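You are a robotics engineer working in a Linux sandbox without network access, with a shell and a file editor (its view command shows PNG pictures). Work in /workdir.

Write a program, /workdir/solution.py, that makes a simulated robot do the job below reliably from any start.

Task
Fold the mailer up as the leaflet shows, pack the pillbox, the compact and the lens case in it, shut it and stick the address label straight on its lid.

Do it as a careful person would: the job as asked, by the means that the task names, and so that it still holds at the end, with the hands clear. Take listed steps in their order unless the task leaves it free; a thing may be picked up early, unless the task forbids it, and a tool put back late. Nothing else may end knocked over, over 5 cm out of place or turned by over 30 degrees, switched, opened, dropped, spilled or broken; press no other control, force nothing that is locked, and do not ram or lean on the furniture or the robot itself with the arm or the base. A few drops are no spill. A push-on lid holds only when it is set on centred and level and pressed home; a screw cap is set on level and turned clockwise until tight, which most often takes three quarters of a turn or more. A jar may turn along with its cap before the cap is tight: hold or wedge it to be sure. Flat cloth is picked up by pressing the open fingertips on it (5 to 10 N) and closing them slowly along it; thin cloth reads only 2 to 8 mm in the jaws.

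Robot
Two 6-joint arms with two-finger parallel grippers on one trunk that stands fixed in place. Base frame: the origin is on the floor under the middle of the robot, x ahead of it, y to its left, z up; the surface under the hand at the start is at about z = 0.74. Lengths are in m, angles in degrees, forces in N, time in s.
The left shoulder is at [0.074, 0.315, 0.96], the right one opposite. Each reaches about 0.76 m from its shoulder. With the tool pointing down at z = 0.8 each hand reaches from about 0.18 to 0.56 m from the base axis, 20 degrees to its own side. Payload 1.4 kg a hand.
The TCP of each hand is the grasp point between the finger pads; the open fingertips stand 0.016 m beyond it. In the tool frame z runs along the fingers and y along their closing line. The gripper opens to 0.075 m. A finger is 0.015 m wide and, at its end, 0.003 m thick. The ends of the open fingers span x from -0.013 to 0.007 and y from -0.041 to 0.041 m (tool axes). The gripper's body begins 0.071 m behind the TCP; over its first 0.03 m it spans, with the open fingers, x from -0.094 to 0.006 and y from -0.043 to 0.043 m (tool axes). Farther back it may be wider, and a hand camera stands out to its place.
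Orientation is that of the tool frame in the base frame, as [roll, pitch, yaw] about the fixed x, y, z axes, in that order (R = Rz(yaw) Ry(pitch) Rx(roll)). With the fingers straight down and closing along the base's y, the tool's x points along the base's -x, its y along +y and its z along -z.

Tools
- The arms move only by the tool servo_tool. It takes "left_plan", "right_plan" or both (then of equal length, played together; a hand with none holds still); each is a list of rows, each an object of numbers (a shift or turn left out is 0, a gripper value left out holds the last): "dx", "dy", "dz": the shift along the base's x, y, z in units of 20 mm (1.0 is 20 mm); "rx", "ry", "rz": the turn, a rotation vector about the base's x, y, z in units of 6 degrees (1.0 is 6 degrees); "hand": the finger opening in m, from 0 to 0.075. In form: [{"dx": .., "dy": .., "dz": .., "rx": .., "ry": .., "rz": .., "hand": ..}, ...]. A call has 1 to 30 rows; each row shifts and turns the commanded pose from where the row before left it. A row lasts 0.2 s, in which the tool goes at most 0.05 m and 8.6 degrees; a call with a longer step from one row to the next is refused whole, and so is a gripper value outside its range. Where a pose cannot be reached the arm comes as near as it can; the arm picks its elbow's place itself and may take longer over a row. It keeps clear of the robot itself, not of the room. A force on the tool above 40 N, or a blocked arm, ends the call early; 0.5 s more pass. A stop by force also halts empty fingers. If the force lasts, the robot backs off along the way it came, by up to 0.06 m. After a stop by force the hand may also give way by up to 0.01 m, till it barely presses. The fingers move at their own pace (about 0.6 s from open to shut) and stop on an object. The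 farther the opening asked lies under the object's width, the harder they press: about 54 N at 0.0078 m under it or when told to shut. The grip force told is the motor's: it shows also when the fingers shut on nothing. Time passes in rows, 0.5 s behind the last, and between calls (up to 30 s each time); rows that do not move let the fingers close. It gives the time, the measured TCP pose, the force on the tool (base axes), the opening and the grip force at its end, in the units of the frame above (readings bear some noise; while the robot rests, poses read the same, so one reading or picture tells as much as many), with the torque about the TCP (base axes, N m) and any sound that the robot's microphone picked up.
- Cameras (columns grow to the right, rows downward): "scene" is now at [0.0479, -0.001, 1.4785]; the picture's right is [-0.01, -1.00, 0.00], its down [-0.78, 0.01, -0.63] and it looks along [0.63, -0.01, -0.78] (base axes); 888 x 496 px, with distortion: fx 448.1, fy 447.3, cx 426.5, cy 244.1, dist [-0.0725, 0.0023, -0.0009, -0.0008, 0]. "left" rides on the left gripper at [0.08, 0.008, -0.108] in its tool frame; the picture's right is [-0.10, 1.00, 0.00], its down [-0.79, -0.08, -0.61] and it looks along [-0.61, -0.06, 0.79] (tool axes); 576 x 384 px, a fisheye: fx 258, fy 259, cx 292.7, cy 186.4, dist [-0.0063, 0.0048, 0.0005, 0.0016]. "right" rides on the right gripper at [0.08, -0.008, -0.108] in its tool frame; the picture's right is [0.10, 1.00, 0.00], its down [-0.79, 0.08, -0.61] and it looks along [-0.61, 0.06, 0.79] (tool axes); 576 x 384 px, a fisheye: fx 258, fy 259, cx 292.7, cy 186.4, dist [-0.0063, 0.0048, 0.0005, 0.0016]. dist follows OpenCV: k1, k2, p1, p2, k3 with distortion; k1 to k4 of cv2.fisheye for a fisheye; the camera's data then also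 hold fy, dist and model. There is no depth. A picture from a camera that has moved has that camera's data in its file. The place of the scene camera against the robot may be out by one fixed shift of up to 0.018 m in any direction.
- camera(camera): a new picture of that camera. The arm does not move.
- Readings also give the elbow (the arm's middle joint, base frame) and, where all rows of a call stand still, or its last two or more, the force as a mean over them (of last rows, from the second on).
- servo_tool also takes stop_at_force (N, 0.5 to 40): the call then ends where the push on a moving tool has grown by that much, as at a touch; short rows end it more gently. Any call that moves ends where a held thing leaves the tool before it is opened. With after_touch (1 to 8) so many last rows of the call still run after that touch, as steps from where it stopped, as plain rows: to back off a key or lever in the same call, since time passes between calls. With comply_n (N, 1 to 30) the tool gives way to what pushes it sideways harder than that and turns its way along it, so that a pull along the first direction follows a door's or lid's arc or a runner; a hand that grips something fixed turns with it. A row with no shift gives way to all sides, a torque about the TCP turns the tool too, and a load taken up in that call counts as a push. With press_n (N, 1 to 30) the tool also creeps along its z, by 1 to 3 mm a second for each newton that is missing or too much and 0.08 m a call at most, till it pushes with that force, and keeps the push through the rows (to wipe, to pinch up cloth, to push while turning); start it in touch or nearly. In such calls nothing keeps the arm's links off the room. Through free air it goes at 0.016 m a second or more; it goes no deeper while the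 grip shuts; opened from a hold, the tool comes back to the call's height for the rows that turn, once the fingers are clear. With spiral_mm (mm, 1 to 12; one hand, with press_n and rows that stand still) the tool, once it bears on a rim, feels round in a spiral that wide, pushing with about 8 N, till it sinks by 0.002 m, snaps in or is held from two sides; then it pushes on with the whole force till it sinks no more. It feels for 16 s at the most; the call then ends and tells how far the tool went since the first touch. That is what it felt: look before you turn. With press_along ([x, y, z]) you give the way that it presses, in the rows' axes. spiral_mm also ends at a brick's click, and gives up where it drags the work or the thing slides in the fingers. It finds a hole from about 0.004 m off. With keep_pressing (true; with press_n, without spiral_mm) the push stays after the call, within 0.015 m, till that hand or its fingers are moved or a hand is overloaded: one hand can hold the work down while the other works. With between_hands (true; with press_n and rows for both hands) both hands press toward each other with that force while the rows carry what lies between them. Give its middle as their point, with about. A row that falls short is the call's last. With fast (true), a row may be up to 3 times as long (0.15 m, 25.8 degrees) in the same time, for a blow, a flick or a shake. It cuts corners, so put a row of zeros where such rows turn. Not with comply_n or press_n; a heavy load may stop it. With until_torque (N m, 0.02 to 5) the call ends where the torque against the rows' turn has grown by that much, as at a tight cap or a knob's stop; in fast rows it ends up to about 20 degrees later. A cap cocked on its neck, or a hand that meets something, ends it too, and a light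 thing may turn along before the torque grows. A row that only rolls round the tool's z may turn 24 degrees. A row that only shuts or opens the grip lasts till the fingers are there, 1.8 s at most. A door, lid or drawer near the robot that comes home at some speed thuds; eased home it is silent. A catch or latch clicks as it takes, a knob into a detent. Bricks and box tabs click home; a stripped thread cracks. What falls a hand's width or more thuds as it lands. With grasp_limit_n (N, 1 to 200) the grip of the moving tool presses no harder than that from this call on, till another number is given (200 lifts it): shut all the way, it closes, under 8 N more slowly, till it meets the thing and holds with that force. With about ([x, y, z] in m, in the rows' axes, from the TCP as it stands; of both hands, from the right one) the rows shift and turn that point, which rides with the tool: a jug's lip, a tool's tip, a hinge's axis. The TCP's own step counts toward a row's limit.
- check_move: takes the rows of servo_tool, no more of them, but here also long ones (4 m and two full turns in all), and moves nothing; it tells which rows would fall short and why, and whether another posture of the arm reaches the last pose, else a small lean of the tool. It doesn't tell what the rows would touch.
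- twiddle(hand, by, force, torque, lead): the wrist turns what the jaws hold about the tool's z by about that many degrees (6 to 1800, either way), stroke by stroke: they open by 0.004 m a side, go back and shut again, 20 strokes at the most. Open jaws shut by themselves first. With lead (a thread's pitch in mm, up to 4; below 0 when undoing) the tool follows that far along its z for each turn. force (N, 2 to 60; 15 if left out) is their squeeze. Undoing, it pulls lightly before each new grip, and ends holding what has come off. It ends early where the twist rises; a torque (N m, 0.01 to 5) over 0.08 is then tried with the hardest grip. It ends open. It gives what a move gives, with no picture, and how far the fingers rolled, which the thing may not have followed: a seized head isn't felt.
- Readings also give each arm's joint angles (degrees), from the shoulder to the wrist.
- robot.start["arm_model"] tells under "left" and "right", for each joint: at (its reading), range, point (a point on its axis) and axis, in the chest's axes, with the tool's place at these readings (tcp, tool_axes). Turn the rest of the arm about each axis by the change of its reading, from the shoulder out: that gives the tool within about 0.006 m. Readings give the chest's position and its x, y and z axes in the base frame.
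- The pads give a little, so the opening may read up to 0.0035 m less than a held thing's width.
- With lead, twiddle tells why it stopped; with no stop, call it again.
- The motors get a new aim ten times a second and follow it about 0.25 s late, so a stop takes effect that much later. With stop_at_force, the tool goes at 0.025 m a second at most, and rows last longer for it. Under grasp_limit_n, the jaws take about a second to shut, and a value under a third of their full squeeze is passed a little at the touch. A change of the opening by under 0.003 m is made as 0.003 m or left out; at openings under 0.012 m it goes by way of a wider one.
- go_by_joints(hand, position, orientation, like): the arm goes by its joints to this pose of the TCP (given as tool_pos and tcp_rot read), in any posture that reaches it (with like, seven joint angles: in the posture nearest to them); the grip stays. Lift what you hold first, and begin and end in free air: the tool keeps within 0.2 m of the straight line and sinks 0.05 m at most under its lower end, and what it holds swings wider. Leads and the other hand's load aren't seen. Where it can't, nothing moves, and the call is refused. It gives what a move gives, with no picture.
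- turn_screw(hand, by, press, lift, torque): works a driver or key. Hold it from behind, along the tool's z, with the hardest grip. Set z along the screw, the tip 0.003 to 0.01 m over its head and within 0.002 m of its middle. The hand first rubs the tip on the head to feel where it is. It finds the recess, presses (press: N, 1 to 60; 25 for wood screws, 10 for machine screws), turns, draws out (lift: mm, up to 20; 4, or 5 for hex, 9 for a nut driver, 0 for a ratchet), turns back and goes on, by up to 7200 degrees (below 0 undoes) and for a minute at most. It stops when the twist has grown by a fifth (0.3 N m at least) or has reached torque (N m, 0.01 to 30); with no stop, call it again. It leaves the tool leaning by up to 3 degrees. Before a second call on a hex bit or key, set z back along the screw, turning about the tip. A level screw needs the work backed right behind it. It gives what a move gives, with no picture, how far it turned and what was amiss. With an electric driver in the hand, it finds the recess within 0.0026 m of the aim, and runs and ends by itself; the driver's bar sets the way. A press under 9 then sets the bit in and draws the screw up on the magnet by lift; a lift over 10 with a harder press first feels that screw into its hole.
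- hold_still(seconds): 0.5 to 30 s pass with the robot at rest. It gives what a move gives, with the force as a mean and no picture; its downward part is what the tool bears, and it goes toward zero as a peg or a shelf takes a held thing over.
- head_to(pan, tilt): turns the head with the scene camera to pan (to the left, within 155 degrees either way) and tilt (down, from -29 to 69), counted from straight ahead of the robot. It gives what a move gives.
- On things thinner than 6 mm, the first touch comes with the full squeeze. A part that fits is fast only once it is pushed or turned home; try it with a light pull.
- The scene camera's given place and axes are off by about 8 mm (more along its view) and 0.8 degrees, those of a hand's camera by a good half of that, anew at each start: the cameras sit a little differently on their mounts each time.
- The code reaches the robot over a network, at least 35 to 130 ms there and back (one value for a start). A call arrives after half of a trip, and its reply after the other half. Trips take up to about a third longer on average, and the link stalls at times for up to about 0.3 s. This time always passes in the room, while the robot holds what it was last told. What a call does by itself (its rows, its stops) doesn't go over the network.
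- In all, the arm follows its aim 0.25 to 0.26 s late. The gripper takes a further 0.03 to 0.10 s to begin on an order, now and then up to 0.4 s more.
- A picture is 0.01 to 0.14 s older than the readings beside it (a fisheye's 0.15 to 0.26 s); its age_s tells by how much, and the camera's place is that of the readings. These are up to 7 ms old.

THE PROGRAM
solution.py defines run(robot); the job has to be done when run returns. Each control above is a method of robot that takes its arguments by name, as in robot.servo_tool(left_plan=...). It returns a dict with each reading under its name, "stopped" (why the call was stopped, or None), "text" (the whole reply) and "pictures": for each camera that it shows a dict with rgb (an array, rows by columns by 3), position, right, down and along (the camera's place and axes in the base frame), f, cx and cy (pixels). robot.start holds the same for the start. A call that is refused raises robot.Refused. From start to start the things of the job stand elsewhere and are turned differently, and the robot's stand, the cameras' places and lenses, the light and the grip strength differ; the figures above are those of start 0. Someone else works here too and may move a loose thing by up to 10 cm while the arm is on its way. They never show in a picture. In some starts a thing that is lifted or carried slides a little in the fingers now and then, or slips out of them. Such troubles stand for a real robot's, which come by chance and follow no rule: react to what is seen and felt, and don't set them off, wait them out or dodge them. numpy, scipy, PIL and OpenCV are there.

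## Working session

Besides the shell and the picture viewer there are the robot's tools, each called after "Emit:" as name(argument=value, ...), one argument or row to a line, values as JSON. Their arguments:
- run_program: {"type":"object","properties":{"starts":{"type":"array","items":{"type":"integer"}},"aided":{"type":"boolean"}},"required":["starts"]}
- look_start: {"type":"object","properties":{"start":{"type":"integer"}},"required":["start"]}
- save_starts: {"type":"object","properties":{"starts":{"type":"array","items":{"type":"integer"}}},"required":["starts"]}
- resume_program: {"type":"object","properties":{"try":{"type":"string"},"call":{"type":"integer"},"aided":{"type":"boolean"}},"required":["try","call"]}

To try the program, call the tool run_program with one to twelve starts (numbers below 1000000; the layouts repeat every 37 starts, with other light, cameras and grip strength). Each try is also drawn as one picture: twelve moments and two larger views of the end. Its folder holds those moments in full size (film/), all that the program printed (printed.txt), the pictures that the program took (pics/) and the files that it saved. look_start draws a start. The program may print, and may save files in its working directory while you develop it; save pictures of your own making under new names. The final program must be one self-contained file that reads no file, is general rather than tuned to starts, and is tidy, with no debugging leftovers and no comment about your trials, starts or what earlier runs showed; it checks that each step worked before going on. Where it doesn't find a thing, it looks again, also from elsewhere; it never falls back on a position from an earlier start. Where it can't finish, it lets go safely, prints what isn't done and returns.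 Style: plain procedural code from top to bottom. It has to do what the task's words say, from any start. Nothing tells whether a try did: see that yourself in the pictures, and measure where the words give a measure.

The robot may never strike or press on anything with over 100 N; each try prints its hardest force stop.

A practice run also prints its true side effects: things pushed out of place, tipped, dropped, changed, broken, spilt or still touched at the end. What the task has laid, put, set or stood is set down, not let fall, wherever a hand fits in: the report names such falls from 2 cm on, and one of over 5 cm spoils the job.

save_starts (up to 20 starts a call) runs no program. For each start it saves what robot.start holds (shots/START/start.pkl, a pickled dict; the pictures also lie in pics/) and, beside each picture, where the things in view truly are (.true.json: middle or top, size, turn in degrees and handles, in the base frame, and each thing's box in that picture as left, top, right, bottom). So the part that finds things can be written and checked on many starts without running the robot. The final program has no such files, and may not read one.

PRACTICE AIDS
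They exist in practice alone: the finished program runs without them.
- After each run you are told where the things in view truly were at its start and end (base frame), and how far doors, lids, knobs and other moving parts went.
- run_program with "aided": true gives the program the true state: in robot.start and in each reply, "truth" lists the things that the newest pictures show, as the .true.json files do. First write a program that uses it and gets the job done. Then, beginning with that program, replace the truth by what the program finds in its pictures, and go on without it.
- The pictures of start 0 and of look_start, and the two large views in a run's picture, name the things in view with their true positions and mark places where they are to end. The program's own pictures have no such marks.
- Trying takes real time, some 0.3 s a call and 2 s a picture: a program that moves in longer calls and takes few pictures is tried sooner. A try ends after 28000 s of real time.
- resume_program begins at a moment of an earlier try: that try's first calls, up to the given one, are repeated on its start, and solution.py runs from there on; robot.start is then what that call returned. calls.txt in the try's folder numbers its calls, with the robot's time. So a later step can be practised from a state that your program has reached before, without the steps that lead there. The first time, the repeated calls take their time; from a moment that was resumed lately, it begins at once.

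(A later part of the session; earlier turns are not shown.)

```bash
cd /workdir && cat src/look.py src/pack.py src/shut.py
```

```text
FLOOR = TABLE + CARD / 2
SURVEY = (((0.0, 0.03, 0.08), 150, 10, 0), ((-0.03, 0.02, 0.07), 80, 13, -21), ((0.02, 0.0, 0.07), 130, 35, 0),
          ((-0.06, -0.03, 0.07), 220, 5, 14), ((0.03, 0.07, 0.07), 180, 0, 25), ((-0.07, 0.03, 0.08), 130, -3, -9),
          ((0.0, 0.06, 0.09), 200, 30, 25))


def mirror(hand, T):
    """What is a pose for the left hand, as the same pose for this hand on its own side."""
    m = np.array([1, SIDE[hand], 1, 1])
    return T * m * m[:, None]


def find_blank():
    """A scene picture, and the flat blank's pose in that camera's axes."""
    for tilt in (56, 50, 63):
        S['reply'] = S['robot'].head_to(pan=0, tilt=tilt)
        pic = picture('scene')
        C = cam_pose(pic)
        maps = edge_maps(pic, arms_in(pic, C))
        B = search_card(pic, C, maps, frame(None, (0.44, -0.04, FLOOR)), {}, 0.3, 88)
        X, count = fit_blank(pic, inv(C) @ fit_card(pic, C, maps, B, {}, {})[0], (8, 6, 4, 3, 3))
        note('blank', count, (C @ X)[:3, 3] * 1000, yaw_of(C @ X))  #dev
        if count > 300:
            return pic, X
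    raise Failed('the flat mailer is not to be seen')


def survey(hand, B):
    """Pictures of the blank from this hand in several postures."""
    base = np.array([0.06, 0.3 * SIDE[hand], FLOOR])
    middle = base + unit(B[:3, 3] - base) * min(np.linalg.norm(B[:3, 3] - base), 0.49)
    above = moved(mirror(hand, pose((-0.04, 0.08, 0.15), 150)), *middle)
    move(0.2, **{hand: (above, WIDE)})
    views = []
    for key in SURVEY:
        T = moved(mirror(hand, pose(*key)), *middle)
        if reach_margin(hand, [blend(wanted(hand), T, s) for s in (0.25, 0.5, 0.75, 1)]) > 0.05:
            move(rest=2, **{hand: T})
            settle(hand, within=0.002, tries=1)
            views.append(dict(hand=hand, pic=picture(hand), q=motor_angles(hand), way=S[hand]['way'].copy()))
    move(0.2, **{hand: above})
    park(hand)
    return views


def fit_views(views, B):
    """Find the blank in the hands' pictures and calibrate the arms on them."""
    tips = {}
    for hand in SIDE:
        found = [(v['pic'], t) for v in views if v['hand'] == hand for t in [find_tips(v['pic'])] if t is not None]
        if found:
            tips[hand] = found[0][0], np.median([t for _, t in found], 0)
    starts = [planar(x, y) for x in (0, -0.018, 0.018) for y in (0, -0.018, 0.018)]
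    for _ in range(3):
        for v in views:
            H = S[v['hand']]
            X = inv(fk(v['hand'], v['q'] + H['offset'] - H['play'] * v['way']) @ H['eye']) @ B
            v['X'], v['count'] = max((fit_blank(v['pic'], X @ start) for start in starts), key=lambda fit: fit[1])
        good = [v for v in views if v['count'] > 110]
        B, misfit = calibrate(good, tips, B)
        starts = starts[:1]
        note('calibrated', [int(v['count']) for v in views], '%.2f' % misfit, B[:3, 3] * 1000, yaw_of(B))  #dev
    return B, misfit < 1.6 and all(sum(v['hand'] == hand for v in good) > 3 and hand in tips for hand in SIDE)


def get_bearings():
    """Find the blank, and on it learn where the hands and all cameras truly are."""
    park('left', 'right')
    pic, X = find_blank()
    for _ in range(3):
        before = cam_pose(pic) @ X
        B = up(planar(*before[:2, 3], yaw_of(before)), FLOOR)
        views = survey('left', B) + survey('right', B)
        pic, X = find_blank()
        shift = inv(before) @ cam_pose(pic) @ X
        if np.linalg.norm(shift[:2, 3]) > 0.004 or abs(yaw_of(shift)) > 1:
            continue
        B, good = fit_views(views, B)
        if good:
            S.update(box=B, scene=B @ inv(X), angles={})
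            calibrated()  #dev
            return
    raise Failed('the arms could not be calibrated on the blank')


def sight(angles, free):
    """The mailer's pose, its angles and how well they fit, from a new scene picture."""
    pic, C = picture('scene'), S['scene']
    maps = edge_maps(pic, arms_in(pic, C))
    near = fit_card(pic, C, maps, S['box'], angles, free)
    far = fit_card(pic, C, maps, search_card(pic, C, maps, S['box'], angles, 0.12, 32), angles, free)
    best = far if far[2] > max(near[2] + 0.06, 0.32) else near
    looked(*best[:2], free, best[2], near[2])  #dev
    return best


def look(guess=None, free=None):
    """Update the mailer's pose, and those of its angles that are free within a range."""
    for _ in range(2):
        B, angles, fit = sight({**S['angles'], **(guess or {})}, free or {})
        if fit > 0.22:
            S.update(box=B, angles=angles)
            return
    raise Failed('the mailer is not to be seen')


def has_moved():
    """Whether the mailer is plainly seen to lie elsewhere than it did; the arms may hide much of it."""
    B, _, fit = sight(S['angles'], {})
    off = inv(S['box']) @ B
    if fit > 0.32 and (np.linalg.norm(off[:2, 3]) > 0.006 or abs(yaw_of(off)) > 2.5):
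        S['box'] = B
        return True
    return False


def spot(hand, *names):
    """Find things on the hand's side of the table with the scene camera, or else with that hand's camera."""
    names = list(names)
    for y in (None, 0.38, 0.2):
        if y is not None:
            move(0.18, **{hand: (mirror(hand, pose((0.33, y, 0.93), 180, 38)), WIDE)})
        pic, C = (picture('scene'), S['scene']) if y is None else (picture(hand), eye_of(hand))
        for name in names[:]:
            middle, reach = ((0.46, 0.22), 0.4) if name in PACKING else ((0.46, 0.38 * SIDE[hand]), 0.3)
            T, sure = locate(pic, C, name, middle, reach, '' if y is None else ' close by')
            spotted(name, T, sure)  #dev
            if sure > 1:
                S[name] = T
                names.remove(name)
            elif name == 'board':
                break
        if not names:
            return
    raise Failed('the %s is not to be seen' % names[0])


def find_stands():
    spot('left', 'board')
    spot('right', 'label')
    park('left', 'right')


# For each thing: its length and width, its place in the mailer, and the hand's heading there with its roll on
# the way in and at the floor.
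PACKING = {'pillbox': (0.098, 0.032, (0.022, 0.0), 90, -14, -14), 'compact': (0.056, 0.056, (-0.008, 0.029), 180, -6, -6),
           'lens case': (0.062, 0.03, (-0.012, -0.034), 90, -10, -2)}
PADS = (0.002, 0, 0)


def in_mailer(T):
    return outside(T[:3, 3], S['box'], 0.113, 0.16) < 0


def sticks_out(name, T):
    """How far a packed thing reaches into the room that the wings and the tuck flap need."""
    length, breadth = PACKING[name][:2]
    r = 0.005 if name == 'pillbox' else breadth / 2
    x, y, _ = apply(inv(S['box']) @ T, [(*p, 0) for p in oblong(0, length - 2 * r, breadth - 2 * r)]).T
    return max(np.abs(y).max() + r - 0.073, -x.min() + r - 0.05)


def best_grip(name, T, others):
    """The hand's pose on a thing, the breadth that it takes, its pitch, and whether it can go into the mailer so."""
    length, breadth = PACKING[name][:2]
    base = T[2, 3] - STANDS[name][0]
    turns = {'pillbox': (0, 180), 'lens case': (0, 90, 180, 270), 'compact': range(0, 360, 15)}[name]
    found = []
    for turn, pitch, roll in itertools.product(turns, (26, 20, 32, 38, 42), (0, 4, -4, 8, -8, 13, -13)):
        lengthwise = name == 'lens case' and turn % 180 > 0
        size = length if lengthwise else breadth
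        half = min(size + 0.024, WIDE) / 2
        G = pose((*T[:2, 3], base + 0.0045 + 0.7 * half * abs(math.sin(math.radians(roll)))), yaw_of(T) + turn, pitch, roll, PADS)
        fingers = apply(G, list(itertools.product((-0.012, 0.007), (-half - 0.008, half + 0.008), (0,))))
        free = min([outside(fingers, P, *PACKING[other][:2]) for other, P in others.items()] + [0.01])
        direct = pitch <= 32 and abs(roll) <= 4 and not lengthwise
        cost = abs(pitch - 26) / 12 + abs(roll) / 6 + 2 * (not direct) - 200 * free + abs((yaw_of(T) + turn) % 360 - 170) / 150
        if reach_margin('left', [G, up(G, 0.06)]) > 0.04:
            found.append((cost, G, size, pitch, direct))
    if not found:
        raise Failed('the %s is out of reach' % name)
    return min(found, key=lambda grip: grip[0])[1:]


def holding(size):
    return size - 0.007 < width('left') < size + 0.005


def pick_up(name, T, others):
    """Take a thing with the left hand. Gives the grip's figures."""
    G, size, _, _ = best_grip(name, T, others)
    opening = min(size + 0.024, WIDE)
    over = max((moved(G, -back, 0, 0.13) for back in (0, 0.03, 0.06)), key=lambda P: min(reach_margin('left', [P]), 0.1))
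    move(0.18, left=[(over, opening), up(G, 0.05)])
    settle('left', within=0.002, tries=2)
    seen, sure = locate(picture('left'), eye_of('left'), name, T[:2, 3], 0.03, ' close by')
    note('hover', name, '%.2f' % sure, (seen - T)[:3, 3] * 1000, '%.1f' % yaw_of(inv(T) @ seen))  #dev
    if sure < 1 or np.linalg.norm(seen[:2, 3] - T[:2, 3]) > 0.025:
        raise Failed('the %s was moved' % name)
    G, size, pitch, direct = best_grip(name, seen, others)
    move(left=[(up(G, 0.05), min(size + 0.024, WIDE)), up(G, 0.022)])
    settle('left')
    move(0.05, left=G)
    stay('left', 2, 0.0, grasp_limit_n=15)
    note('gripped', name, width('left'), pitch, direct)  #dev
    if not holding(size):
        raise Failed('the %s was missed' % name)
    S['load'] = inv(G) @ up(seen, -STANDS[name][0])
    move(left=up(G, 0.04))
    return size, pitch, direct


def let_go(size):
    """Press what the left hand holds lightly on what is under it, and open."""
    move(0.04, left=(wanted('left'), None, (0, 0, -2)))
    move(rest=2, options=dict(grasp_limit_n=200), left=(None, min(size + 0.006, WIDE), NO_PUSH))
    S['load'] = None


def set_aside():
    """Set what the left hand holds down on the table beside the mailer, lying as it is easiest to take."""
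    def grip(turn):
        return S['box'] @ frame(rz(math.radians(turn)), (-0.02, 0.17, TABLE - FLOOR)) @ inv(S['load'])

    G = min((grip(turn) for turn in (0, 180)), key=lambda G: abs(yaw_of(G) % 360 - 135))
    move(0.1, left=[up(G, 0.045), up(G, 0.02)])
    settle('left')
    move(0.04, left=G)
    let_go(width('left') + 0.01)
    lift_off('left')


def put_in(name, size, pitch):
    length, _, (x, y), heading, roll_in, roll = PACKING[name]
    tilt = math.radians(max(pitch - 28, 0))

    def at(z, roll, x=x, y=y):
        return pose((x, y, 0.0065 + z + length / 2 * tilt), heading, min(pitch, 28), roll, PADS)

    play('left', [pose((-0.03, 0.175, 0.05), 160, pitch, 0, PADS), pose((-0.03, 0.16, 0.088), 150, pitch, 0, PADS), at(0.08, roll_in)], 0.1)
    if holding(size) and has_moved():
        play('left', [at(0.08, roll_in)], 0.1)
    if not holding(size):
        S['load'] = None
        raise Failed('the %s has slipped from the fingers' % name)
    play('left', [at(0.05, roll_in), at(0.02, (roll_in + roll) / 2)], 0.08)
    settle('left')
    peek('held', 'left')  #dev
    play('left', [at(0, roll)], 0.04)
    let_go(size)
    if name == 'pillbox':
        play('left', [at(0.025, roll), (at(0.024, 0, -0.024), 0.0), at(0.002, 0, -0.024), at(0.002, -4, -0.004),
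                      (at(0.002, -13, 0.018), None, (1, 0, 0)), (at(0.014, -5, 0.0), None, NO_PUSH), at(0.1, 0, 0.0)])
    else:
        play('left', [at(0.02, (roll_in + roll) / 2), at(0.05, roll_in), at(0.1, roll_in)], 0.1)
    play('left', [pose((-0.04, 0.17, 0.13), 140, 20)], 0.15)


def pack(name):
    """Put a thing into the mailer. One that can only be taken awkwardly is first set down nearer."""
    for _ in range(4):
        park('left')
        look(free={'lid': (-15, 15)})
        put_back()
        T, sure = find(picture('scene'), S['scene'], name, TABLE + CARD, S['box'][:2, 3], 0.06, ' in the mailer')
        if sure > 1 and in_mailer(T):
            note('packed', name, '%.2f' % sure, (inv(S['box']) @ T)[:2, 3] * 1000, yaw_of(inv(S['box']) @ T), 'out %.1f' % (sticks_out(name, T) * 1000))  #dev
            return
        later = list(PACKING)[list(PACKING).index(name) + 1:]
        spot('left', 'board', name, *later)
        size, pitch, direct = pick_up(name, S[name], {other: S[other] for other in later})
        if direct:
            put_in(name, size, pitch)
        else:
            set_aside()
    raise Failed('the %s is not in the mailer' % name)


def on_tuck(tuck=8, force=0, twist=0, lid=0):
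    """The hand on the upright tuck flap, pressing the mailer down through the lid and twisting the flap."""
    F = panel('tuck', back=90, lid=lid, tuck=tuck)
    T = F @ inv(panel('tuck', back=90)) @ pose((0.0565, 0.03, 0.2015), 90, 40, 0, PADS)
    push = np.array((3 * twist, 0, -force))
    return T, None, np.r_[push, np.cross(apply(F, (0.229, 0.03, 0)) - apply(T, (0, 0, -TIP)), push) - (0, twist, 0)]


def take_tuck(hand):
    T = on_tuck(max(S['angles'].get('tuck', 0), 8), lid=S['angles'].get('lid', 0))[0]
    approach(hand, [(moved(T, -0.03, 0.15, 0.02), 0.045), moved(T, 0, 0.07, 0.015)])
    play(hand, [T])
    settle(hand, tries=2)
    play(hand, [(None, 0.012), (None, 0.0)], rest=3, grasp_limit_n=200)
    if not 0.0008 < width(hand) < 0.006:
        raise Failed('the tuck flap was missed')
    play(hand, [on_tuck(force=5), on_tuck(force=10)])


def drop_tuck(hand):
    relax(hand, 0.03)
    T = local(hand)
    play(hand, [moved(T, 0, 0.07, 0.015), moved(T, -0.05, 0.2, 0)], 0.15)


def fold_wing(hand):
    """Bend the lid's wing far in, while the other hand holds the lid by the tuck flap."""
    def at(wing, pitch, roll, force=0.0, out=0.038, high=0.125, off=0.006):
        F = panel('wing', back=90, wing=wing)
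        return pose(apply(F, (0.0565 + high, 0.077 + out, -off)), 180, pitch, roll, PADS), 0.0, F[:3, 2] * force

    name, other = hand + ' wing', OTHER[hand]
    put_back()
    take_tuck(other)
    look({'lid': 0, 'tuck': 0})
    approach(hand, [at(0, 8, 48, 0, 0.11, 0.17, 0), at(0, 5, 48, 0, 0.085, 0.15, 0.02), at(0, 3, 48, 0, 0.04, off=0.02)])
    for row in ((0, 3, 48, 1.5), (25, 8, 46, 2.5), (55, 18, 40, 3), (90, 30, 30, 3), (120, 38, 24, 3), (142, 40, 22, 3), (165, 42, 18, 3.2)):
        key = at(*row)
        brace = None, None, key[2] * (-0.45, 0.8, 0) + (0, 0, -12)
        move(0.06, **{hand: in_base(hand, key, S['box']), other: in_base(other, brace, S['box'])})
        make_up(hand, 0.6)
        note('wing', row[0], (local(hand) - key[0])[:3, 3] * 1000)  #dev
    stay(hand, 8)
    peek('wing')  #dev
    unload(hand)
    move(0.1, 0, **{hand: in_base(hand, at(135, 40, 22), S['box']), other: (None, None, (0, 0, -10))})
    play(hand, [at(110, 38, 26), at(80, 30, 32, off=0.015), at(80, 25, 35, high=0.16, off=0.06)], 0.1)
    drop_tuck(other)
    park('left', 'right')
    look({name: 87}, {name: (-10, 125), 'lid': (-15, 15), 'tuck': (-20, 20)})
    if S['angles'][name] < 76:
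        raise Failed('a wing does not stay in')


def over_tuck(lid, tuck, along, push=NO_PUSH, lift=0.0):
    """One fingertip on the tuck flap, along from its crease, and the other behind the lid."""
    F, G = panel('tuck', back=90, lid=lid, tuck=tuck), panel('lid', back=90, lid=lid)
    P, O = apply(F, (0.229 + along, 0.018, -0.0015 - lift)), apply(G, (0.229, 0.018, -0.0015 - 0.006 * (tuck < 100)))
    roll = math.radians(max(0, lid - 35))
    line = np.array((math.cos(roll), 0, math.sin(roll)))
    T, gap = span(P, P + line * ((O - P) @ G[:3, 2] / (line @ G[:3, 2])), 90, 38)
    return T, 0.034 if lid > 5 else gap, push


def on_lid(lid, roll, gap, force):
    """The rear fingertip on the lid, near its front edge."""
    Q, a = apply(panel('lid', back=90, lid=lid), (0.201, 0.018, -0.0015)), math.radians(roll)
    return (*span(Q - gap * np.array((math.cos(a), 0, math.sin(a))), Q, 90, 38), (0, 0, -force))


def shut(hand='right'):
    """One hand twists the tuck flap forward. The other takes it over, keeps it bent while it swings the lid down
    until the flap is behind the front wall, and presses the lid home."""
    other = OTHER[hand]
    put_back()
    take_tuck(other)
    look({'lid': 0, 'tuck': 0})
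    strain(other, [on_tuck(tuck, 6, twist) for tuck, twist in ((16, 0.15), (30, 0.17), (45, 0.14), (62, 0.12), (78, 0.12))], gain=0.5)
    peek('twisted')  #dev
    T, gap, _ = over_tuck(0, 78, 0.047, lift=0.012)
    approach(hand, [(moved(T, -0.03, 0.12, 0.02), gap), moved(T, 0, 0.02, 0.015), T])
    play(hand, [over_tuck(0, 80, 0.047, (0.35, 0, -2))], 0.03, 2)
    relax(other, 0.025)
    play(other, [local(other) @ frame(None, (0, 0, -0.06)), pose((-0.12, 0.13, 0.17), 150, 40)], 0.12)
    peek('handed', other)  #dev
    swing = ((0, 95, 0.044, (0, 0, -2.5)), (0, 110, 0.04, (0.5, 0, -3.3)), (2, 120, 0.036, (-0.5, 0, -4)),
             (14, 122, 0.034, (-1.8, 0, -6)), (27, 122, 0.034, (-1, 0, -6)), (40, 122, 0.034, (0, 0, -5)),
             (52, 122, 0.034, (0, 0, -4)), (62, 122, 0.032, (0, 0, -3.5)), (69, 122, 0.03, (0, 0, -3.5)))
    strain(hand, [over_tuck(*row) for row in swing], 0.05, 0.4)
    peek('swung', other)  #dev
    strain(hand, [on_lid(70, 20, 0.036, 3), on_lid(72, 6, 0.042, 3), on_lid(80, 0, 0.055, 3)], 0.05, 0.3)
    peek('in', other)  #dev
    for force in (4, 10, 20):
        play(hand, [on_lid(90, 0, 0.06, force)], 0.05, 2)
    lift_off(hand)
    park('left', 'right')
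    look({'lid': 90, 'tuck': 90, 'left wing': 90, 'right wing': 90}, {'lid': (20, 93)})
    if S['angles']['lid'] < 86:
        raise Failed('the lid does not stay shut')
```

```bash
cd /workdir && cat src/things.py src/card.py src/model.py src/dbg.py
```

```text
def disc(x, r):
    return [(x + r * math.cos(a), r * math.sin(a)) for a in np.arange(24) * math.pi / 12]


def oblong(x, length, width):
    return [(x + i * length / 2, j * width / 2) for i, j in ((1, 1), (-1, 1), (-1, -1), (1, -1))]


def tints(view):
    """How much each pixel has of each tint; the view's colours are shares of the table's."""
    r, g, b, ink = np.moveaxis(view + np.float32((0.03, 0.03, 0.03, 0)), -1, 0)
    pale, deep = np.clip((b / r - 1.45) / 0.25, 0, 1), np.clip((b / r - 1.65) / 0.3, 0, 1)
    return {'pink': np.clip((np.minimum(r, b) / g - 1) / 0.6, 0, 1), 'green': np.clip((g / np.maximum(r, 0.78 * b) - 1.03) / 0.4, 0, 1),
            'blue': deep * b / 1.7, 'slate': deep * np.minimum(b / 0.7, 1), 'pale': pale * np.minimum(b / 1.3, 1),
            'ink': pale * np.minimum(ink / 0.1, 2), 'white': np.minimum(b, 2 * r) / 1.5}


# For each thing: the height of its top, and how far either way it may be turned.
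STANDS = {'pillbox': (0.018, 90), 'compact': (0.017, 0), 'lens case': (0.017, 180), 'board': (0.01, 90), 'label': (0.075, 90)}
# How things look: the least score to trust, and the parts of the top, each as (tint, outline, how far down the tint
# goes, how much it counts against the part when seen beside it).
LOOKS = {'pillbox': (0.72, [('blue', oblong(0, 0.098, 0.032), 0.018, 0.5)]),
         'pillbox close by': (0.35, [('pale', oblong(0, 0.098, 0.032), 0.018, 0.3), ('ink', oblong(0, 0.094, 0.01), 0, 1)]),
         'pillbox in the mailer': (0.35, [('slate', oblong(0, 0.098, 0.032), 0.018, 1)]),
         'compact': (0.22, [('pink', disc(0, 0.027), 0.015, 1)]),
         'lens case': (0.45, [('green', disc(0.016, 0.0135), 0.009, 1), ('white', disc(-0.016, 0.0135), 0.012, 0.5)]),
         'board': (0.35, [('slate', oblong(0, 0.126, 0.246), 0, 0.5)]),
         'label': (0.35, [('white', oblong(0, 0.09, 0.06), 0, 1), ('slate', oblong(0.072, 0.045, 0.11), 0, 0)])}


def plan_view(pic, C, x, y, z):
    """The picture laid on the level z over the grid of x and y: its colours in shares of the table's, and its thin dark strokes."""
    grid = np.stack(np.broadcast_arrays(x[:, None], y, z), -1)
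    rgb = pic['rgb'].astype(np.float32)
    r, g, b = np.moveaxis(rgb, -1, 0) + 1
    wood = (r > 1.12 * g) & (g > 1.25 * b) & (r > 0.35 * np.percentile(r, 95))
    table = np.median(rgb[wood], 0) if wood.mean() > 0.03 else np.percentile(r, 70) * np.array([1, 0.78, 0.52])
    level = cv2.GaussianBlur(g + b, (0, 0), 0.6)
    ink = cv2.GaussianBlur(1 - level / cv2.morphologyEx(level, cv2.MORPH_CLOSE, np.ones((5, 5))), (0, 0), 0.8)
    return sample(np.dstack([rgb / table, ink]).astype(np.float32), project(pic, C, grid))


def match(pic, C, parts, z, middle, reach, step, turns):
    """The pose within reach of middle at which the parts of a top, on the level z, fit best, and its score."""
    half = int((max(np.linalg.norm(part[1], axis=1).max() for part in parts) + 0.03) / step)
    line = np.arange(-half - int(reach / step), half + int(reach / step) + 1) * step
    tint = tints(plan_view(pic, C, middle[0] + line, middle[1] + line, z))
    slant = np.clip((C[:2, 3] - middle) / (C[2, 3] - z), -1, 1)

    def area(points):
        corners = cv2.convexHull(np.round((points[:, ::-1] / step + half) * 16).astype(np.int32))
        return cv2.fillPoly(np.zeros((2 * half + 1,) * 2, np.uint8), [corners], 255, cv2.LINE_AA, 4).astype(np.float32)

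    def mean(colour, mask):
        return cv2.matchTemplate(tint[colour], mask / mask.sum(), cv2.TM_CCORR)

    best = (None, -9)
    for turn in turns:
        R, score = rz(math.radians(turn)), 1
        for colour, outline, depth, against in parts:
            top = np.array(outline) @ R[:2, :2].T
            whole = np.r_[top, top + depth * slant]
            beside = np.maximum(*(mean(colour, area(np.r_[whole, whole + side * R[:2, 1]]) - area(whole)) for side in (0.006, -0.006)))
            score = score * np.maximum(mean(colour, area(top)) - against * beside, 0) ** (1 / len(parts))
        i, j = np.unravel_index(score.argmax(), score.shape)
        if score[i, j] > best[1]:
            best = frame(R, (middle[0] + line[half + i], middle[1] + line[half + j], z)), float(score[i, j])
    return best


def find(pic, C, name, base, middle, reach, how=''):
    """Pose of the top of a thing that stands on the level base, and how sure that is (1 is sure enough)."""
    (height, turn), (least, parts) = STANDS[name], LOOKS.get(name + how, LOOKS[name])
    T, _ = match(pic, C, parts, base + height, middle, reach, 0.003, np.arange(-turn, turn + 1, 6))
    turns = yaw_of(T) + (np.arange(-6, 6.1, 0.5) if turn else np.zeros(1))
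    T, score = match(pic, C, parts, base + height, T[:2, 3], 0.008, 0.001, turns)
    return T, score / least


def outside(points, T, length, breadth):
    """How far the nearest of the points is from an oblong; below 0 if inside."""
    d = np.abs(apply(inv(T), points)[..., :2]) - (length / 2, breadth / 2)
    return np.min(np.linalg.norm(np.maximum(d, 0), axis=-1) + np.minimum(d.max(-1), 0))


def locate(pic, C, name, middle, reach, how=''):
    """Find a thing; a small one may stand on the board or on the table."""
    if name not in ('board', 'label'):
        T, sure = find(pic, C, name, TABLE + STANDS['board'][0], middle, reach, how)
        if outside(T[:3, 3], S['board'], 0.13, 0.25) < 0:
            return T, sure
        middle, reach = T[:2, 3], 0.02
    return find(pic, C, name, TABLE, middle, reach, how)


def make_creases(step=0.004):
    """Points along the creases: the panel that turns about them, their place and the way into that panel."""
    names, pts, ways = [], [], []
    for name, (parent, point, out, outline) in PANELS.items():
        ends = np.array([p for p in outline if abs(np.subtract(p, point) @ out) < 1e-6])
        if parent:
            n = int(np.linalg.norm(ends[-1] - ends[0]) / step)
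            for t in (np.arange(n) + 0.5) / n:
                names.append(name), pts.append([*(ends[0] + t * (ends[-1] - ends[0])), 0]), ways.append([*out, 0])
    return np.array(names), np.array(pts), np.array(ways, float)


def make_chart():
    """The flat blank, a pixel to the millimetre, with the number of the panel in each pixel."""
    chart = np.full((512, 512), 255, np.uint8)
    for k, panel in enumerate(PANELS.values()):
        cv2.fillPoly(chart, [np.round(np.array(panel[3])[:, ::-1] * 1000 + (255, 150)).astype(np.int32)], k)
    return chart


NAMES = list(PANELS)
CREASE_PANEL, CREASE, CREASE_IN = make_creases()
EDGE = np.r_[RIM, CREASE]
EDGE_OUT = np.r_[RIM_OUT, -CREASE_IN]
EDGE_PANEL = np.array([NAMES.index(n) for n in [*RIM_PANEL, *CREASE_PANEL]])
EDGE_PARENT = np.array([NAMES.index(n) for n in [*RIM_PANEL, *(PANELS[n][0] for n in CREASE_PANEL)]])
CHART = make_chart()
ARM_BLOCKS = ((1, (-0.05, -0.055, -0.03), (0.05, 0.055, 0.3)), (2, (-0.11, -0.05, -0.04), (-0.01, 0.05, 0.28)),
              (3, (-0.095, -0.04, -0.035), (0.035, 0.04, 0.108)), (6, (-0.096, -0.05, -0.17), (0.008, 0.05, -0.06)),
              (6, (0, -0.022, -0.128), (0.1, 0.022, -0.093)), (6, (-0.06, -0.055, -0.06), (0.008, 0.055, -0.02)),
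              (6, (-0.03, -0.045, -0.02), (0.008, 0.045, TIP)))


def card_edges(angles, eye):
    """The folded card's edges that show from eye, in the mailer's axes: their places, their directions,
    how far each shows as a dark cut rather than as a step, and their panels."""
    F = np.array(list(panel_frames(angles).values()))
    R = F[EDGE_PANEL, :3, :3]
    P = np.einsum('nij,nj->ni', R, EDGE) + F[EDGE_PANEL, :3, 3]
    out, face, other = np.einsum('nij,nj->ni', R, EDGE_OUT), R[:, :, 2], F[EDGE_PARENT, :3, 2]
    view = eye - P
    view /= np.linalg.norm(view, axis=1, keepdims=True)
    crease = EDGE_PANEL != EDGE_PARENT
    cut = np.clip((out * view).sum(1) / 0.4, 0, 1) * ~crease * (P[:, 2] > 0.004)
    middle = (face + other) / 2
    P = P + middle * (np.sign((middle * view).sum(1)) * (1 - cut) * CARD / 2)[:, None]
    seen = ~crease | ((face * other).sum(1) < 0.85)
    for k, T in enumerate(F):
        a, b = (P + view * 0.004 - T[:3, 3]) @ T[:3, :3], (eye - T[:3, 3]) @ T[:3, :3]
        hit = a[:, :2] + (b[:2] - a[:, :2]) * (a[:, 2] / (a[:, 2] - b[2] + 1e-9))[:, None]
        i, j = np.clip(hit * 1000 + (150.5, 255.5), 0, 511).astype(int).T
        seen &= (a[:, 2] * b[2] > 0) | (CHART[i, j] != k) | (EDGE_PANEL == k) | (EDGE_PARENT == k)
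    return P[seen], np.cross(out, face)[seen], cut[seen], EDGE_PANEL[seen]


def arms_in(pic, C):
    """Mask of the pixels that the arms may cover."""
    mask = np.zeros(pic['rgb'].shape[:2], np.uint8)
    for hand in SIDE:
        L = links(hand, joints(hand))
        for k, low, high in ARM_BLOCKS:
            uv = project(pic, C, apply(L[k], list(itertools.product(*zip(low, high)))))
            cv2.fillConvexPoly(mask, cv2.convexHull(np.round(uv).astype(np.int32)), 1)
    return cv2.dilate(mask, np.ones((7, 7), np.uint8))


def edge_maps(pic, hidden):
    """For eight directions, how much each pixel looks like a step and like a dark line; 0 is no evidence."""
    level = cv2.GaussianBlur(np.log(pic['rgb'].astype(np.float32) + 10), (0, 0), 0.8)
    gy, gx = np.gradient(level, axis=(0, 1))
    grey = level.mean(2)
    xx, yy, xy = (cv2.Sobel(grey, -1, i, j, ksize=3) / 4 for i, j in ((2, 0), (0, 2), (1, 1)))
    maps = np.zeros((2, 8) + grey.shape, np.float32)
    for k in range(8):
        c, s = math.cos(k * math.pi / 8), math.sin(k * math.pi / 8)
        across, along = c * gx + s * gy, c * gy - s * gx
        step = np.maximum(np.abs(across).max(2) - 0.7 * np.abs(along).max(2), 0)
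        line = np.maximum(c * c * xx + 2 * c * s * xy + s * s * yy, 0)
        maps[:, k] = step / (step + 0.06) - 0.22, line / (line + 0.05) - 0.15
    return maps * (hidden == 0)


def evidence(pic, maps, X, edges, shifts=np.zeros((1, 3))):
    """How well each edge is borne out, with the mailer at X in the camera's axes and moved by each of the shifts."""
    P, along, cut, _ = edges
    at = lens(pic, apply(X, P))
    d = lens(pic, apply(X, P + along * 0.004)) - at
    length = np.linalg.norm(d, axis=1)
    # Edges that fall on each other in the picture share their evidence.
    pairs = cKDTree(at).query_pairs(3.0, output_type='ndarray').T
    near = np.exp(-((at[pairs[0]] - at[pairs[1]]) ** 2).sum(1) / 2.9)
    crowd = length + sum(np.bincount(a, near * length[b], len(at)) for a, b in (pairs, pairs[::-1]))
    way = np.round(np.arctan2(d[:, 0], -d[:, 1]) * 8 / math.pi).astype(int) % 8
    height, width = maps.shape[2:]
    uv = np.clip(lens(pic, apply(X, P + shifts[:, None])), 0, (width - 1, height - 1)).astype(np.float32)
    uv[..., 1] += way * height
    step, line = (sample(m.reshape(-1, width), uv) for m in maps)
    return (cut * line + (1 - cut) * step) * length / np.maximum(crowd, 3.0)


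def place_card(pic, C, maps, B, edges, reach, step, turns):
    """The best pose on a grid around B."""
    line = np.arange(-reach, reach + step / 2, step)
    shifts = np.array([(x, y, 0) for x in line for y in line])
    scores = np.array([evidence(pic, maps, inv(C) @ B @ planar(0, 0, a), edges, shifts).sum(1) for a in turns])
    i, j = np.unravel_index(scores.argmax(), scores.shape)
    return B @ planar(0, 0, turns[i]) @ frame(None, shifts[j])


def search_card(pic, C, maps, B, angles, reach, turn):
    """The mailer's rough pose, far and wide around B."""
    wide = np.array([[cv2.blur(cv2.dilate(m, np.ones((5, 5))), (3, 3)) for m in kind] for kind in maps])
    edges = [e[::4] for e in card_edges(angles, apply(inv(B), C[:3, 3]))]
    return place_card(pic, C, wide, B, edges, reach, 0.008, np.arange(-turn, turn + 1, 4))


def fit_card(pic, C, maps, B, guess, free):
    """The mailer's pose near B and its free angles, each within its range. Also gives how well they fit (0 to 1)."""
    angles = dict(guess)

    def edges():
        return card_edges(angles, apply(inv(B), C[:3, 3]))

    def scan(name, values):
        scores = []
        for angles[name] in values:
            scores.append(evidence(pic, maps, inv(C) @ B, edges()).sum() - 0.02 * abs(angles[name] - guess.get(name, 0)))
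        angles[name] = float(values[np.argmax(scores)])

    B = place_card(pic, C, maps, B, [e[::2] for e in edges()], 0.016, 0.002, np.arange(-7, 7.1, 1))
    for size in (1, 1, 0.5, 0.2) if len(free) > 1 else (1, 0.5, 0.2):
        for name in sorted(free, key=NAMES.index):
            low, high = free[name]
            near = np.clip(angles.get(name, 0) + size * np.arange(-5, 5.1), low, high)
            scan(name, np.arange(low, high + 1, 1.5) if size == 1 else near)
        B = place_card(pic, C, maps, B, edges(), 0.004 * size, 0.001 * size, np.arange(-3, 4) * 0.5 * size)
    found = evidence(pic, maps, inv(C) @ B, edges())[0]
    return B, angles, found.sum() / (np.count_nonzero(found) + 40) / 0.33


# The mailer's own axes: origin in the middle of its floor, x toward the lid, y to the left, z up.
CARD = 0.003


def mirrored(half):
    return half + [(x, -y) for x, y in half[::-1] if y]


def make_panels():
    """Name -> (parent, point on the crease, direction from the crease into the panel, outline)."""
    notch = [(-0.1195 + 0.011 * math.sin(a), 0.011 * math.cos(a)) for a in np.radians([0, 30, 60, 90])]
    notch[-1] = (notch[-1][0], 0)
    corner = [(0.268 + 0.02 * math.sin(a), 0.054 + 0.02 * math.cos(a)) for a in np.radians([0, 30, 60, 90])]
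    P = {'floor': (None, (0, 0), (1, 0), mirrored([(-0.0565, 0.088), (0.0565, 0.088)])),
         'front': ('floor', (-0.0565, 0), (-1, 0), mirrored([(-0.0565, 0.085), (-0.1195, 0.085)] + notch)),
         'back': ('floor', (0.0565, 0), (1, 0), mirrored([(0.0565, 0.085), (0.1195, 0.085)])),
         'lid': ('back', (0.1195, 0), (1, 0), mirrored([(0.1195, 0.077), (0.229, 0.077)])),
         'tuck': ('lid', (0.229, 0), (1, 0), mirrored([(0.229, 0.074)] + corner))}
    ear = [(0.060, 0.085), (0.060, 0.136), (0.063, 0.140), (0.1035, 0.140), (0.116, 0.113), (0.1175, 0.085)]
    wing = [(0.122, 0.077), (0.128, 0.097), (0.143, 0.1145), (0.171, 0.133), (0.205, 0.133), (0.223, 0.077)]
    for name, s in SIDE.items():
        def put(part, parent, y, outline):
            P[name + ' ' + part] = (parent, (0, s * y), (0, s), [(a, s * b) for a, b in outline])
        put('front ear', 'front', 0.085, [(-x, y) for x, y in ear])
        put('back ear', 'back', 0.085, ear)
        put('wing', 'lid', 0.077, wing)
        put('outer', 'floor', 0.088, [(-0.058, 0.088), (-0.058, 0.1513), (0.058, 0.1513), (0.058, 0.088)])
        put('top', name + ' outer', 0.1513, [(-0.054, 0.1513), (-0.054, 0.158), (0.054, 0.158), (0.054, 0.1513)])
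        put('inner', name + ' top', 0.158, [(-0.054, 0.158), (-0.052, 0.2215), (0.052, 0.2215), (0.054, 0.158)])
    return P


PANELS = make_panels()


def panel_frames(angles):
    """For each panel, the map from the flat blank to the folded one; angles in degrees."""
    F = {}
    for name, (parent, point, out, _) in PANELS.items():
        if parent is None:
            F[name] = np.eye(4)
            continue
        R = rotmat(np.array([out[1], -out[0], 0.0]) * math.radians(angles.get(name, 0.0)))
        p = np.array([point[0], point[1], 0.0])
        F[name] = F[parent] @ frame(R, p - R @ p)
    return F


def inside(outline, xy):
    """Which of the points lie in the polygon."""
    a = np.asarray(outline)
    b = np.roll(a, -1, 0)
    x, y = xy[..., 0, None], xy[..., 1, None]
    cross = (a[:, 1] > y) != (b[:, 1] > y)
    at = a[:, 0] + (y - a[:, 1]) * (b[:, 0] - a[:, 0]) / (b[:, 1] - a[:, 1] + 1e-12)
    return (cross & (x < at)).sum(-1) % 2 == 1


def make_rim(step=0.004):
    """Points along the blank's cut edges: panel, place and outward normal."""
    names, pts, normals = [], [], []
    for name, (_, _, _, outline) in PANELS.items():
        a = np.array(outline)
        for p, q in zip(a, np.roll(a, -1, 0)):
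            n = max(1, int(round(np.linalg.norm(q - p) / step)))
            out = unit([q[1] - p[1], p[0] - q[0]])
            if inside(a, (p + q) / 2 + out * 0.0005):
                out = -out
            for t in (np.arange(n) + 0.5) / n:
                x = p + t * (q - p)
                if not any(inside(v[3], x + out * 0.0005) for v in PANELS.values()):
                    names.append(name), pts.append([*x, 0]), normals.append([*out, 0])
    return np.array(names), np.array(pts), np.array(normals)


RIM_PANEL, RIM, RIM_OUT = make_rim()


import pickle, glob, os, time
np.set_printoptions(precision=1, suppress=True, linewidth=200)
LOG, SEEN, DEV = [], {}, dict(truth=None, shift=np.zeros(3), calls=0, stop=None, peek=True)
SHORT = {'front wall': 'front', 'back wall': 'back', 'lid': 'lid', 'tuck flap': 'tuck'}
for _s in SIDE:
    for _a, _b in (('front ear', 'front ear'), ('back ear', 'back ear'), ('lid wing', 'wing'), ('outer wall', 'outer'), ('wall top', 'top'), ('inner wall', 'inner')):
        SHORT[_s + ' ' + _a] = _s + ' ' + _b


def tiny(name):
    return ''.join(w[0] for w in name.split()) if ' ' in name else name


class Spy:
    def __init__(self, robot):
        self.robot, self.start, self.Refused = robot, robot.start, robot.Refused

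    def __getattr__(self, name):
        def call(**k):
            r = getattr(self.robot, name)(**k)
            DEV['calls'] += 1
            DEV['t'] = r.get('t', DEV.get('t', 0))
            if name == 'camera':
                DEV['truth'] = r.get('truth')
            return r
        return call


def note(*a):
    with open('log.txt', 'a') as f:
        print('%d/%.0f' % (DEV['calls'], DEV.get('t', 0)), *a, file=f)


def state():
    return pickle.loads(pickle.dumps({k: v for k, v in S.items() if k not in ('robot', 'reply')}))


def true_pose(name):
    for t in DEV['truth'] or []:
        if t['name'] == name:
            return frame(rz(math.radians(t['yaw'] + 90 * (name in ('mailer', 'address label')))), t['centre']), t['tilt']
    return None, None


def true_angles():
    return {SHORT[t['name'][7:]]: t['now'] for t in DEV['truth'] or [] if t['name'][7:] in SHORT and 'now' in t}


def keep(camera, pic, tag=''):
    small = dict(pic, rgb=cv2.imencode('.png', pic['rgb'])[1])
    LOG.append(dict(cam=camera, tag=tag, pic=small, r={k: v for k, v in S['reply'].items() if k not in ('pictures', 'text', 'truth')},
                    S=state(), truth=DEV['truth'], shift=DEV['shift'], call=DEV['calls']))
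    out = ['%s=%.0f' % (tiny(k), v) for k, v in true_angles().items() if abs(v - SEEN.get(k, 0)) > 2.5 and not SEEN.update({k: v})]
    T, tilt = true_pose('mailer')
    if T is not None:
        w = np.r_[T[:2, 3] * 1000, (yaw_of(T) + 90) % 180 - 90, tilt]
        if np.abs(w - SEEN.get('box', 0)).max() > 1.5:
            SEEN['box'] = w
            out.append('box %.0f %.0f %.0f tilt %.0f' % tuple(w))
    if tag and 'box' in S:
        for name in ('address label',):
            L, tilt = true_pose(name)
            if L is not None and T is not None and L[1, 3] > T[1, 3] - 0.1:
                D = inv(T) @ L
                out.append('label %s yaw %.0f tilt %d' % (D[:3, 3] * 1000, (yaw_of(D) + 90) % 180 - 90, tilt))
    if out or tag:
        note('  pic', len(LOG) - 1, camera, tag, '|', *out)


def peek(tag, camera='scene'):
    if DEV['peek']:
        keep(camera, S['robot'].camera(camera=camera)['pictures'][camera], tag)


def calibrated():
    T, _ = true_pose('mailer')
    if T is not None:
        DEV['shift'] = (S['box'] - T)[:3, 3] * (1, 1, 0)
        note('shift', DEV['shift'] * 1000, 'yaw %.1f' % ((yaw_of(inv(T) @ S['box']) + 90) % 180 - 90))


def miss(T, name):
    G, _ = true_pose(name)
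    if G is None:
        return ''
    return 'err %s %.0f' % ((T[:2, 3] - G[:2, 3] - DEV['shift'][:2]) * 1000, (yaw_of(inv(G) @ T) + 90) % 180 - 90)


def looked(B, found, free, fit, near):
    A = true_angles()
    note('look', len(LOG) - 1, 'q %.2f/%.2f' % (fit, near), miss(B, 'mailer'), *['%s=%.0f(%s)' % (tiny(k), found[k], '%.0f' % A[k] if k in A else '') for k in free])


def spotted(name, T, score):
    note('spot', name, '%.2f' % score, T[:3, 3] * 1000, '%.0f' % yaw_of(T), miss(T, {'label': 'address label', 'board': 'lost property board'}.get(name, name)))


def said(r):
    for l in r['text'].split('\n'):
        if l.strip() and not l.startswith(('left_', 'right_', 't:', 'chest', 'head')) and 'joints allow' not in l and 'stops so far' not in l:
            note('SAID', l[:200])


def tell(tag, hand, camera=None):
    A = {}
    if DEV['peek']:
        c = camera or hand
        pic = S['robot'].camera(camera=c)['pictures'][c]
        A = true_angles()
        SEEN.update(A)
        keep(c, pic)
        LOG[-1]['tag'] = tag
    r, B = S['reply'], inv(S['box'])
    D = where(hand) @ inv(wanted(hand))
    keys = DEV.get('show') or [hand + k for k in (' outer', ' top', ' inner')]
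    note('>>', len(LOG) - 1, tag, hand, 'at', (B @ where(hand))[:3, 3] * 1000, 'off', B[:3, :3] @ (where(hand) - wanted(hand))[:3, 3] * 1000, 'rot', B[:3, :3] @ np.degrees(rotvec(D[:3, :3])), 'Fz', r[hand + '_ft_force'][2], 'g', r[hand + '_gripper_width'], r[hand + '_grip_force'], [A.get(k) for k in keys])


def checkpoint(name):
    S['reply'] = S['robot'].hold_still(seconds=0.5)
    pickle.dump((name, state(), DEV, SEEN, S['reply']['t'], S['reply']['left_tool_pos']), open('state_%d.pkl' % DEV['calls'], 'wb'))
    pickle.dump(LOG, open('log.pkl', 'wb'))
    note('=====', name, time.strftime('%H:%M:%S'))
    if name == DEV['stop']:
        finish()
        raise SystemExit


def resume(robot, steps):
    S['robot'] = Spy(robot)
    if robot.start['t'] < 1:
        return steps
    for f in glob.glob('/workdir/runs/%s*/state_%d.pkl' % DEV['from']):
        name, old, dev, seen, t, pos = pickle.load(open(f, 'rb'))
        if abs(t - robot.start['t']) < 5:
            S.update(old)
            S.setdefault('place', (0.42, work_place()) if 'label' in S else None)
            DEV.update(shift=dev['shift'], calls=dev['calls'])
            SEEN.update(seen)
            note('resumed', f)
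            return steps[[s[0] for s in steps].index(name):]
    raise SystemExit('no state')


def finish():
    peek('end')
    note('END', time.strftime('%H:%M:%S'))
    pickle.dump(LOG, open('log.pkl', 'wb'))
```

```bash
cd /workdir && cat dev/clear.py dev/dry.py dev/build.py dev/lg.sh dev/ed.py; ls runs | tail -12; nproc
```

```text
# clearances along a dry run
import sys;sys.argv=sys.argv[:1]+['-']+sys.argv[1:]
exec(open('/workdir/dev/reach.py').read())
g=open('/workdir/dev/geo.py').read()
from scipy.spatial import ConvexHull
exec(g[g.index('def boxv'):g.index('def draw')])
def check(step,panels,every=2,lim=6,angles={}):
    for k,(name,hands,moving,B,A) in enumerate(ROWS):
        if name!=step or k%every: continue
        P={h:arm_parts(h,to_tip(fk(h,hands[h][0])),hands[h][1])[0] for h in SIDE}
        C={n:v for n,v in card_parts(B,{**A,**angles}).items() if any(n.endswith(p) for p in panels)}
        for h in moving:
            a=nearest(P[h],C);b=nearest(P[h],P[OTHER[h]])
            if a[0][0]<lim or b[0][0]<3*lim: print(k,h,mirror(h,inv(B)@to_tip(fk(h,hands[h][0])))[:3,3]*1000,a,b)
def arms(step,every=3):
    best=(999,)
    for k,(name,hands,moving,B,A) in enumerate(ROWS):
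        if name!=step or k%every: continue
        if np.linalg.norm(fk('left',hands['left'][0])[:3,3]-fk('right',hands['right'][0])[:3,3])>0.35: continue
        P={h:arm_parts(h,to_tip(fk(h,hands[h][0])),hands[h][1])[0] for h in SIDE}
        b=nearest(P['left'],P['right'])[0]
        if b[0]<best[0]: best=(*b,moving,mirror(moving[0],inv(B)@to_tip(fk(moving[0],hands[moving[0]][0])))[:3,3]*1000)
    return best
# dev only: dry run on the layouts with an ideal robot
exec(open('/workdir/dev/sl.py').read())
import inspect
ROWS=[];STEP=[''];NOTES=[]
def note(*a):
    if a[0] in ('REACH','front hand','work place','pinch','turning place'): NOTES.append(a)
def peek(*a): pass
def tell(*a): pass
def set_reply():
    r=dict(S['reply'])
    for h in SIDE:
        T=fk(h,S[h]['want']);r[h+'_tool_pos']=T[:3,3];r[h+'_tcp_rot']=Rot.from_matrix(T[:3,:3]).as_euler('xyz',degrees=True)
    S['reply']=r
def send(rows,again=True,**o):
    n=len(next(iter(rows.values())))
    for k in range(n):
        for h,p in rows.items(): S[h]['want'],S[h]['grip'],S[h]['push']=p[k]
        ROWS.append((STEP[0],{h:(S[h]['want'],S[h]['grip']) for h in SIDE},tuple(rows),S['box'].copy(),dict(S['angles'])))
    set_reply();return True
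def joints(h): return S[h]['want']
def settle(*a,**k): pass
def wait(s): pass
def width(h): return {'pry':0.06,'set_aside':0.03,'narrow':0.0100,'fold_second_side':0.009}.get(inspect.stack()[1].function,0.003)
def holding(s): return True
def passable(*a): return True
def miss(*a): return ''
def picture(c): return None
def has_moved(): return False
def look(guess=None,free=None):
    A=S['angles'];g=dict(guess or {})
    for k,v in g.items(): A[k]=45 if v==28 and 'inner' in k else 33 if v==28 else v
def true(i,n):
    L=LAY[i]
    if n=='board':
        a,b=(np.array(L[k]['centre']) for k in ('pillbox','lens case'))
        if 'lost property board' in L: return frame(rz(np.radians(L['pillbox']['yaw'])),L['lost property board']['centre'])
        return frame(rz(np.radians(L['pillbox']['yaw'])),(a+b)/2)
    if n=='label': t=L['address label'];return frame(rz(np.radians((t['yaw']+180)%180-90)),t['centre'])
    if n not in L:
        T=true(i,'pillbox');T[:2,3]=(T[:2,3]+true(i,'lens case')[:2,3])/2;return T
    t=L[n];return up(frame(rz(np.radians(t['yaw'])),t['centre']),0.009)
WORLD={}
def spot(hand,*names):
    for n in names: S[n]=WORLD[n]
def locate(pic,C,name,*a): return WORLD[name],2.0
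def find(pic,C,name,*a): return WORLD[name],2.0
_let_go=let_go;_pick=pick_up;HELD=[None]
def pick_up(name,*a): HELD[0]=name;return _pick(name,*a)
def let_go(size):
    T=wanted('left')@S['load'];WORLD[HELD[0]]=up(planar(*T[:2,3],yaw_of(T)),T[2,3]+STANDS[HELD[0]][0]);_let_go(size)
def dry(i):
    start(i);ROWS.clear();NOTES.clear()
    t=LAY[i]['mailer'];S.update(box=up(planar(*t['centre'][:2],(t['yaw']+180)%180-90),FLOOR),angles={},scene=None)
    for n in ('board','label',*PACKING): WORLD[n]=true(i,n)
    out=[]
    def bear():
        park('left','right');v=[len(survey(h,S['box'])) for h in SIDE];out.append(v)
    for name,step,_ in job():
        STEP[0]=name
        try: (bear if name=='finding the blank' else step)()
        except Failed as e: out.append('%s: %s'%(name,e));break
    return out
def margins():
    M={}
    for name,hands,moving,B,A in ROWS:
        for h in moving:
            q=hands[h][0];m=min(np.min(q-Q_LOW),np.min(Q_HIGH-q),q[2]-0.24-0.2)
            M[name]=min(M.get(name,9),m)
    return M
if __name__=='__main__':
    for i in map(int,sys.argv[1:]) if sys.argv[1:] else range(37):
        out=dry(i);print(i,'yaw %.0f'%((LAY[i]['mailer']['yaw']+180)%180-90),out,[n[1:] for n in NOTES],{k[:14]:round(float(v),2) for k,v in margins().items() if v<0.03},len(ROWS)//5,'s')
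import sys,re,py_compile
ORDER=['kin','cam','model','tips','motion','flat','card','things','look','erect','pack','shut','label','main']
text=''.join(open(f'/workdir/src/{f}.py').read() for f in ORDER)
if 'final' in sys.argv:
    text=open('/workdir/src/head.py').read()+''.join(l for l in text.splitlines(True) if not l.rstrip().endswith('#dev'))
else:
    text+=open('/workdir/src/dbg.py').read()
    for a in sys.argv[1:]:
        text+='\n'+a+'\n'
open('/workdir/solution.py','w').write(text)
py_compile.compile('/workdir/solution.py',doraise=True)
print(len(text.splitlines()),'lines')
#!/bin/bash
# dev/lg.sh RUNPREFIX [from-pattern]
for d in /workdir/runs/$1*; do echo "## $(basename $d)"; awk -v p="${2:-.}" '$0~p{f=1} f' $d/log.txt | grep -v "held thing left" | sed -e 's/; the commanded pose is now the measured one//' -e 's/(the readings are from after the stop)//' | cut -c1-${3:-170}; done
def sub(p,a,b):
    p='/workdir/src/'+p+'.py';s=open(p).read();assert a in s,(p,a);open(p,'w').write(s.replace(a,b,1))
def fn(p,name,text):
    """replace a whole function (or append it before `before`)"""
    p='/workdir/src/'+p+'.py';s=open(p).read();i=s.index('def %s('%name);j=s.find('\n\n\n',i)
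    open(p,'w').write(s[:i]+text.strip('\n')+(s[j:] if j>0 else '\n'))
074_start39
075_start39
076_start39
077_start39
078_start39
079_start0
080_start38
080_start42
080_start43
080_start48
081_start39
082_start39
2
```

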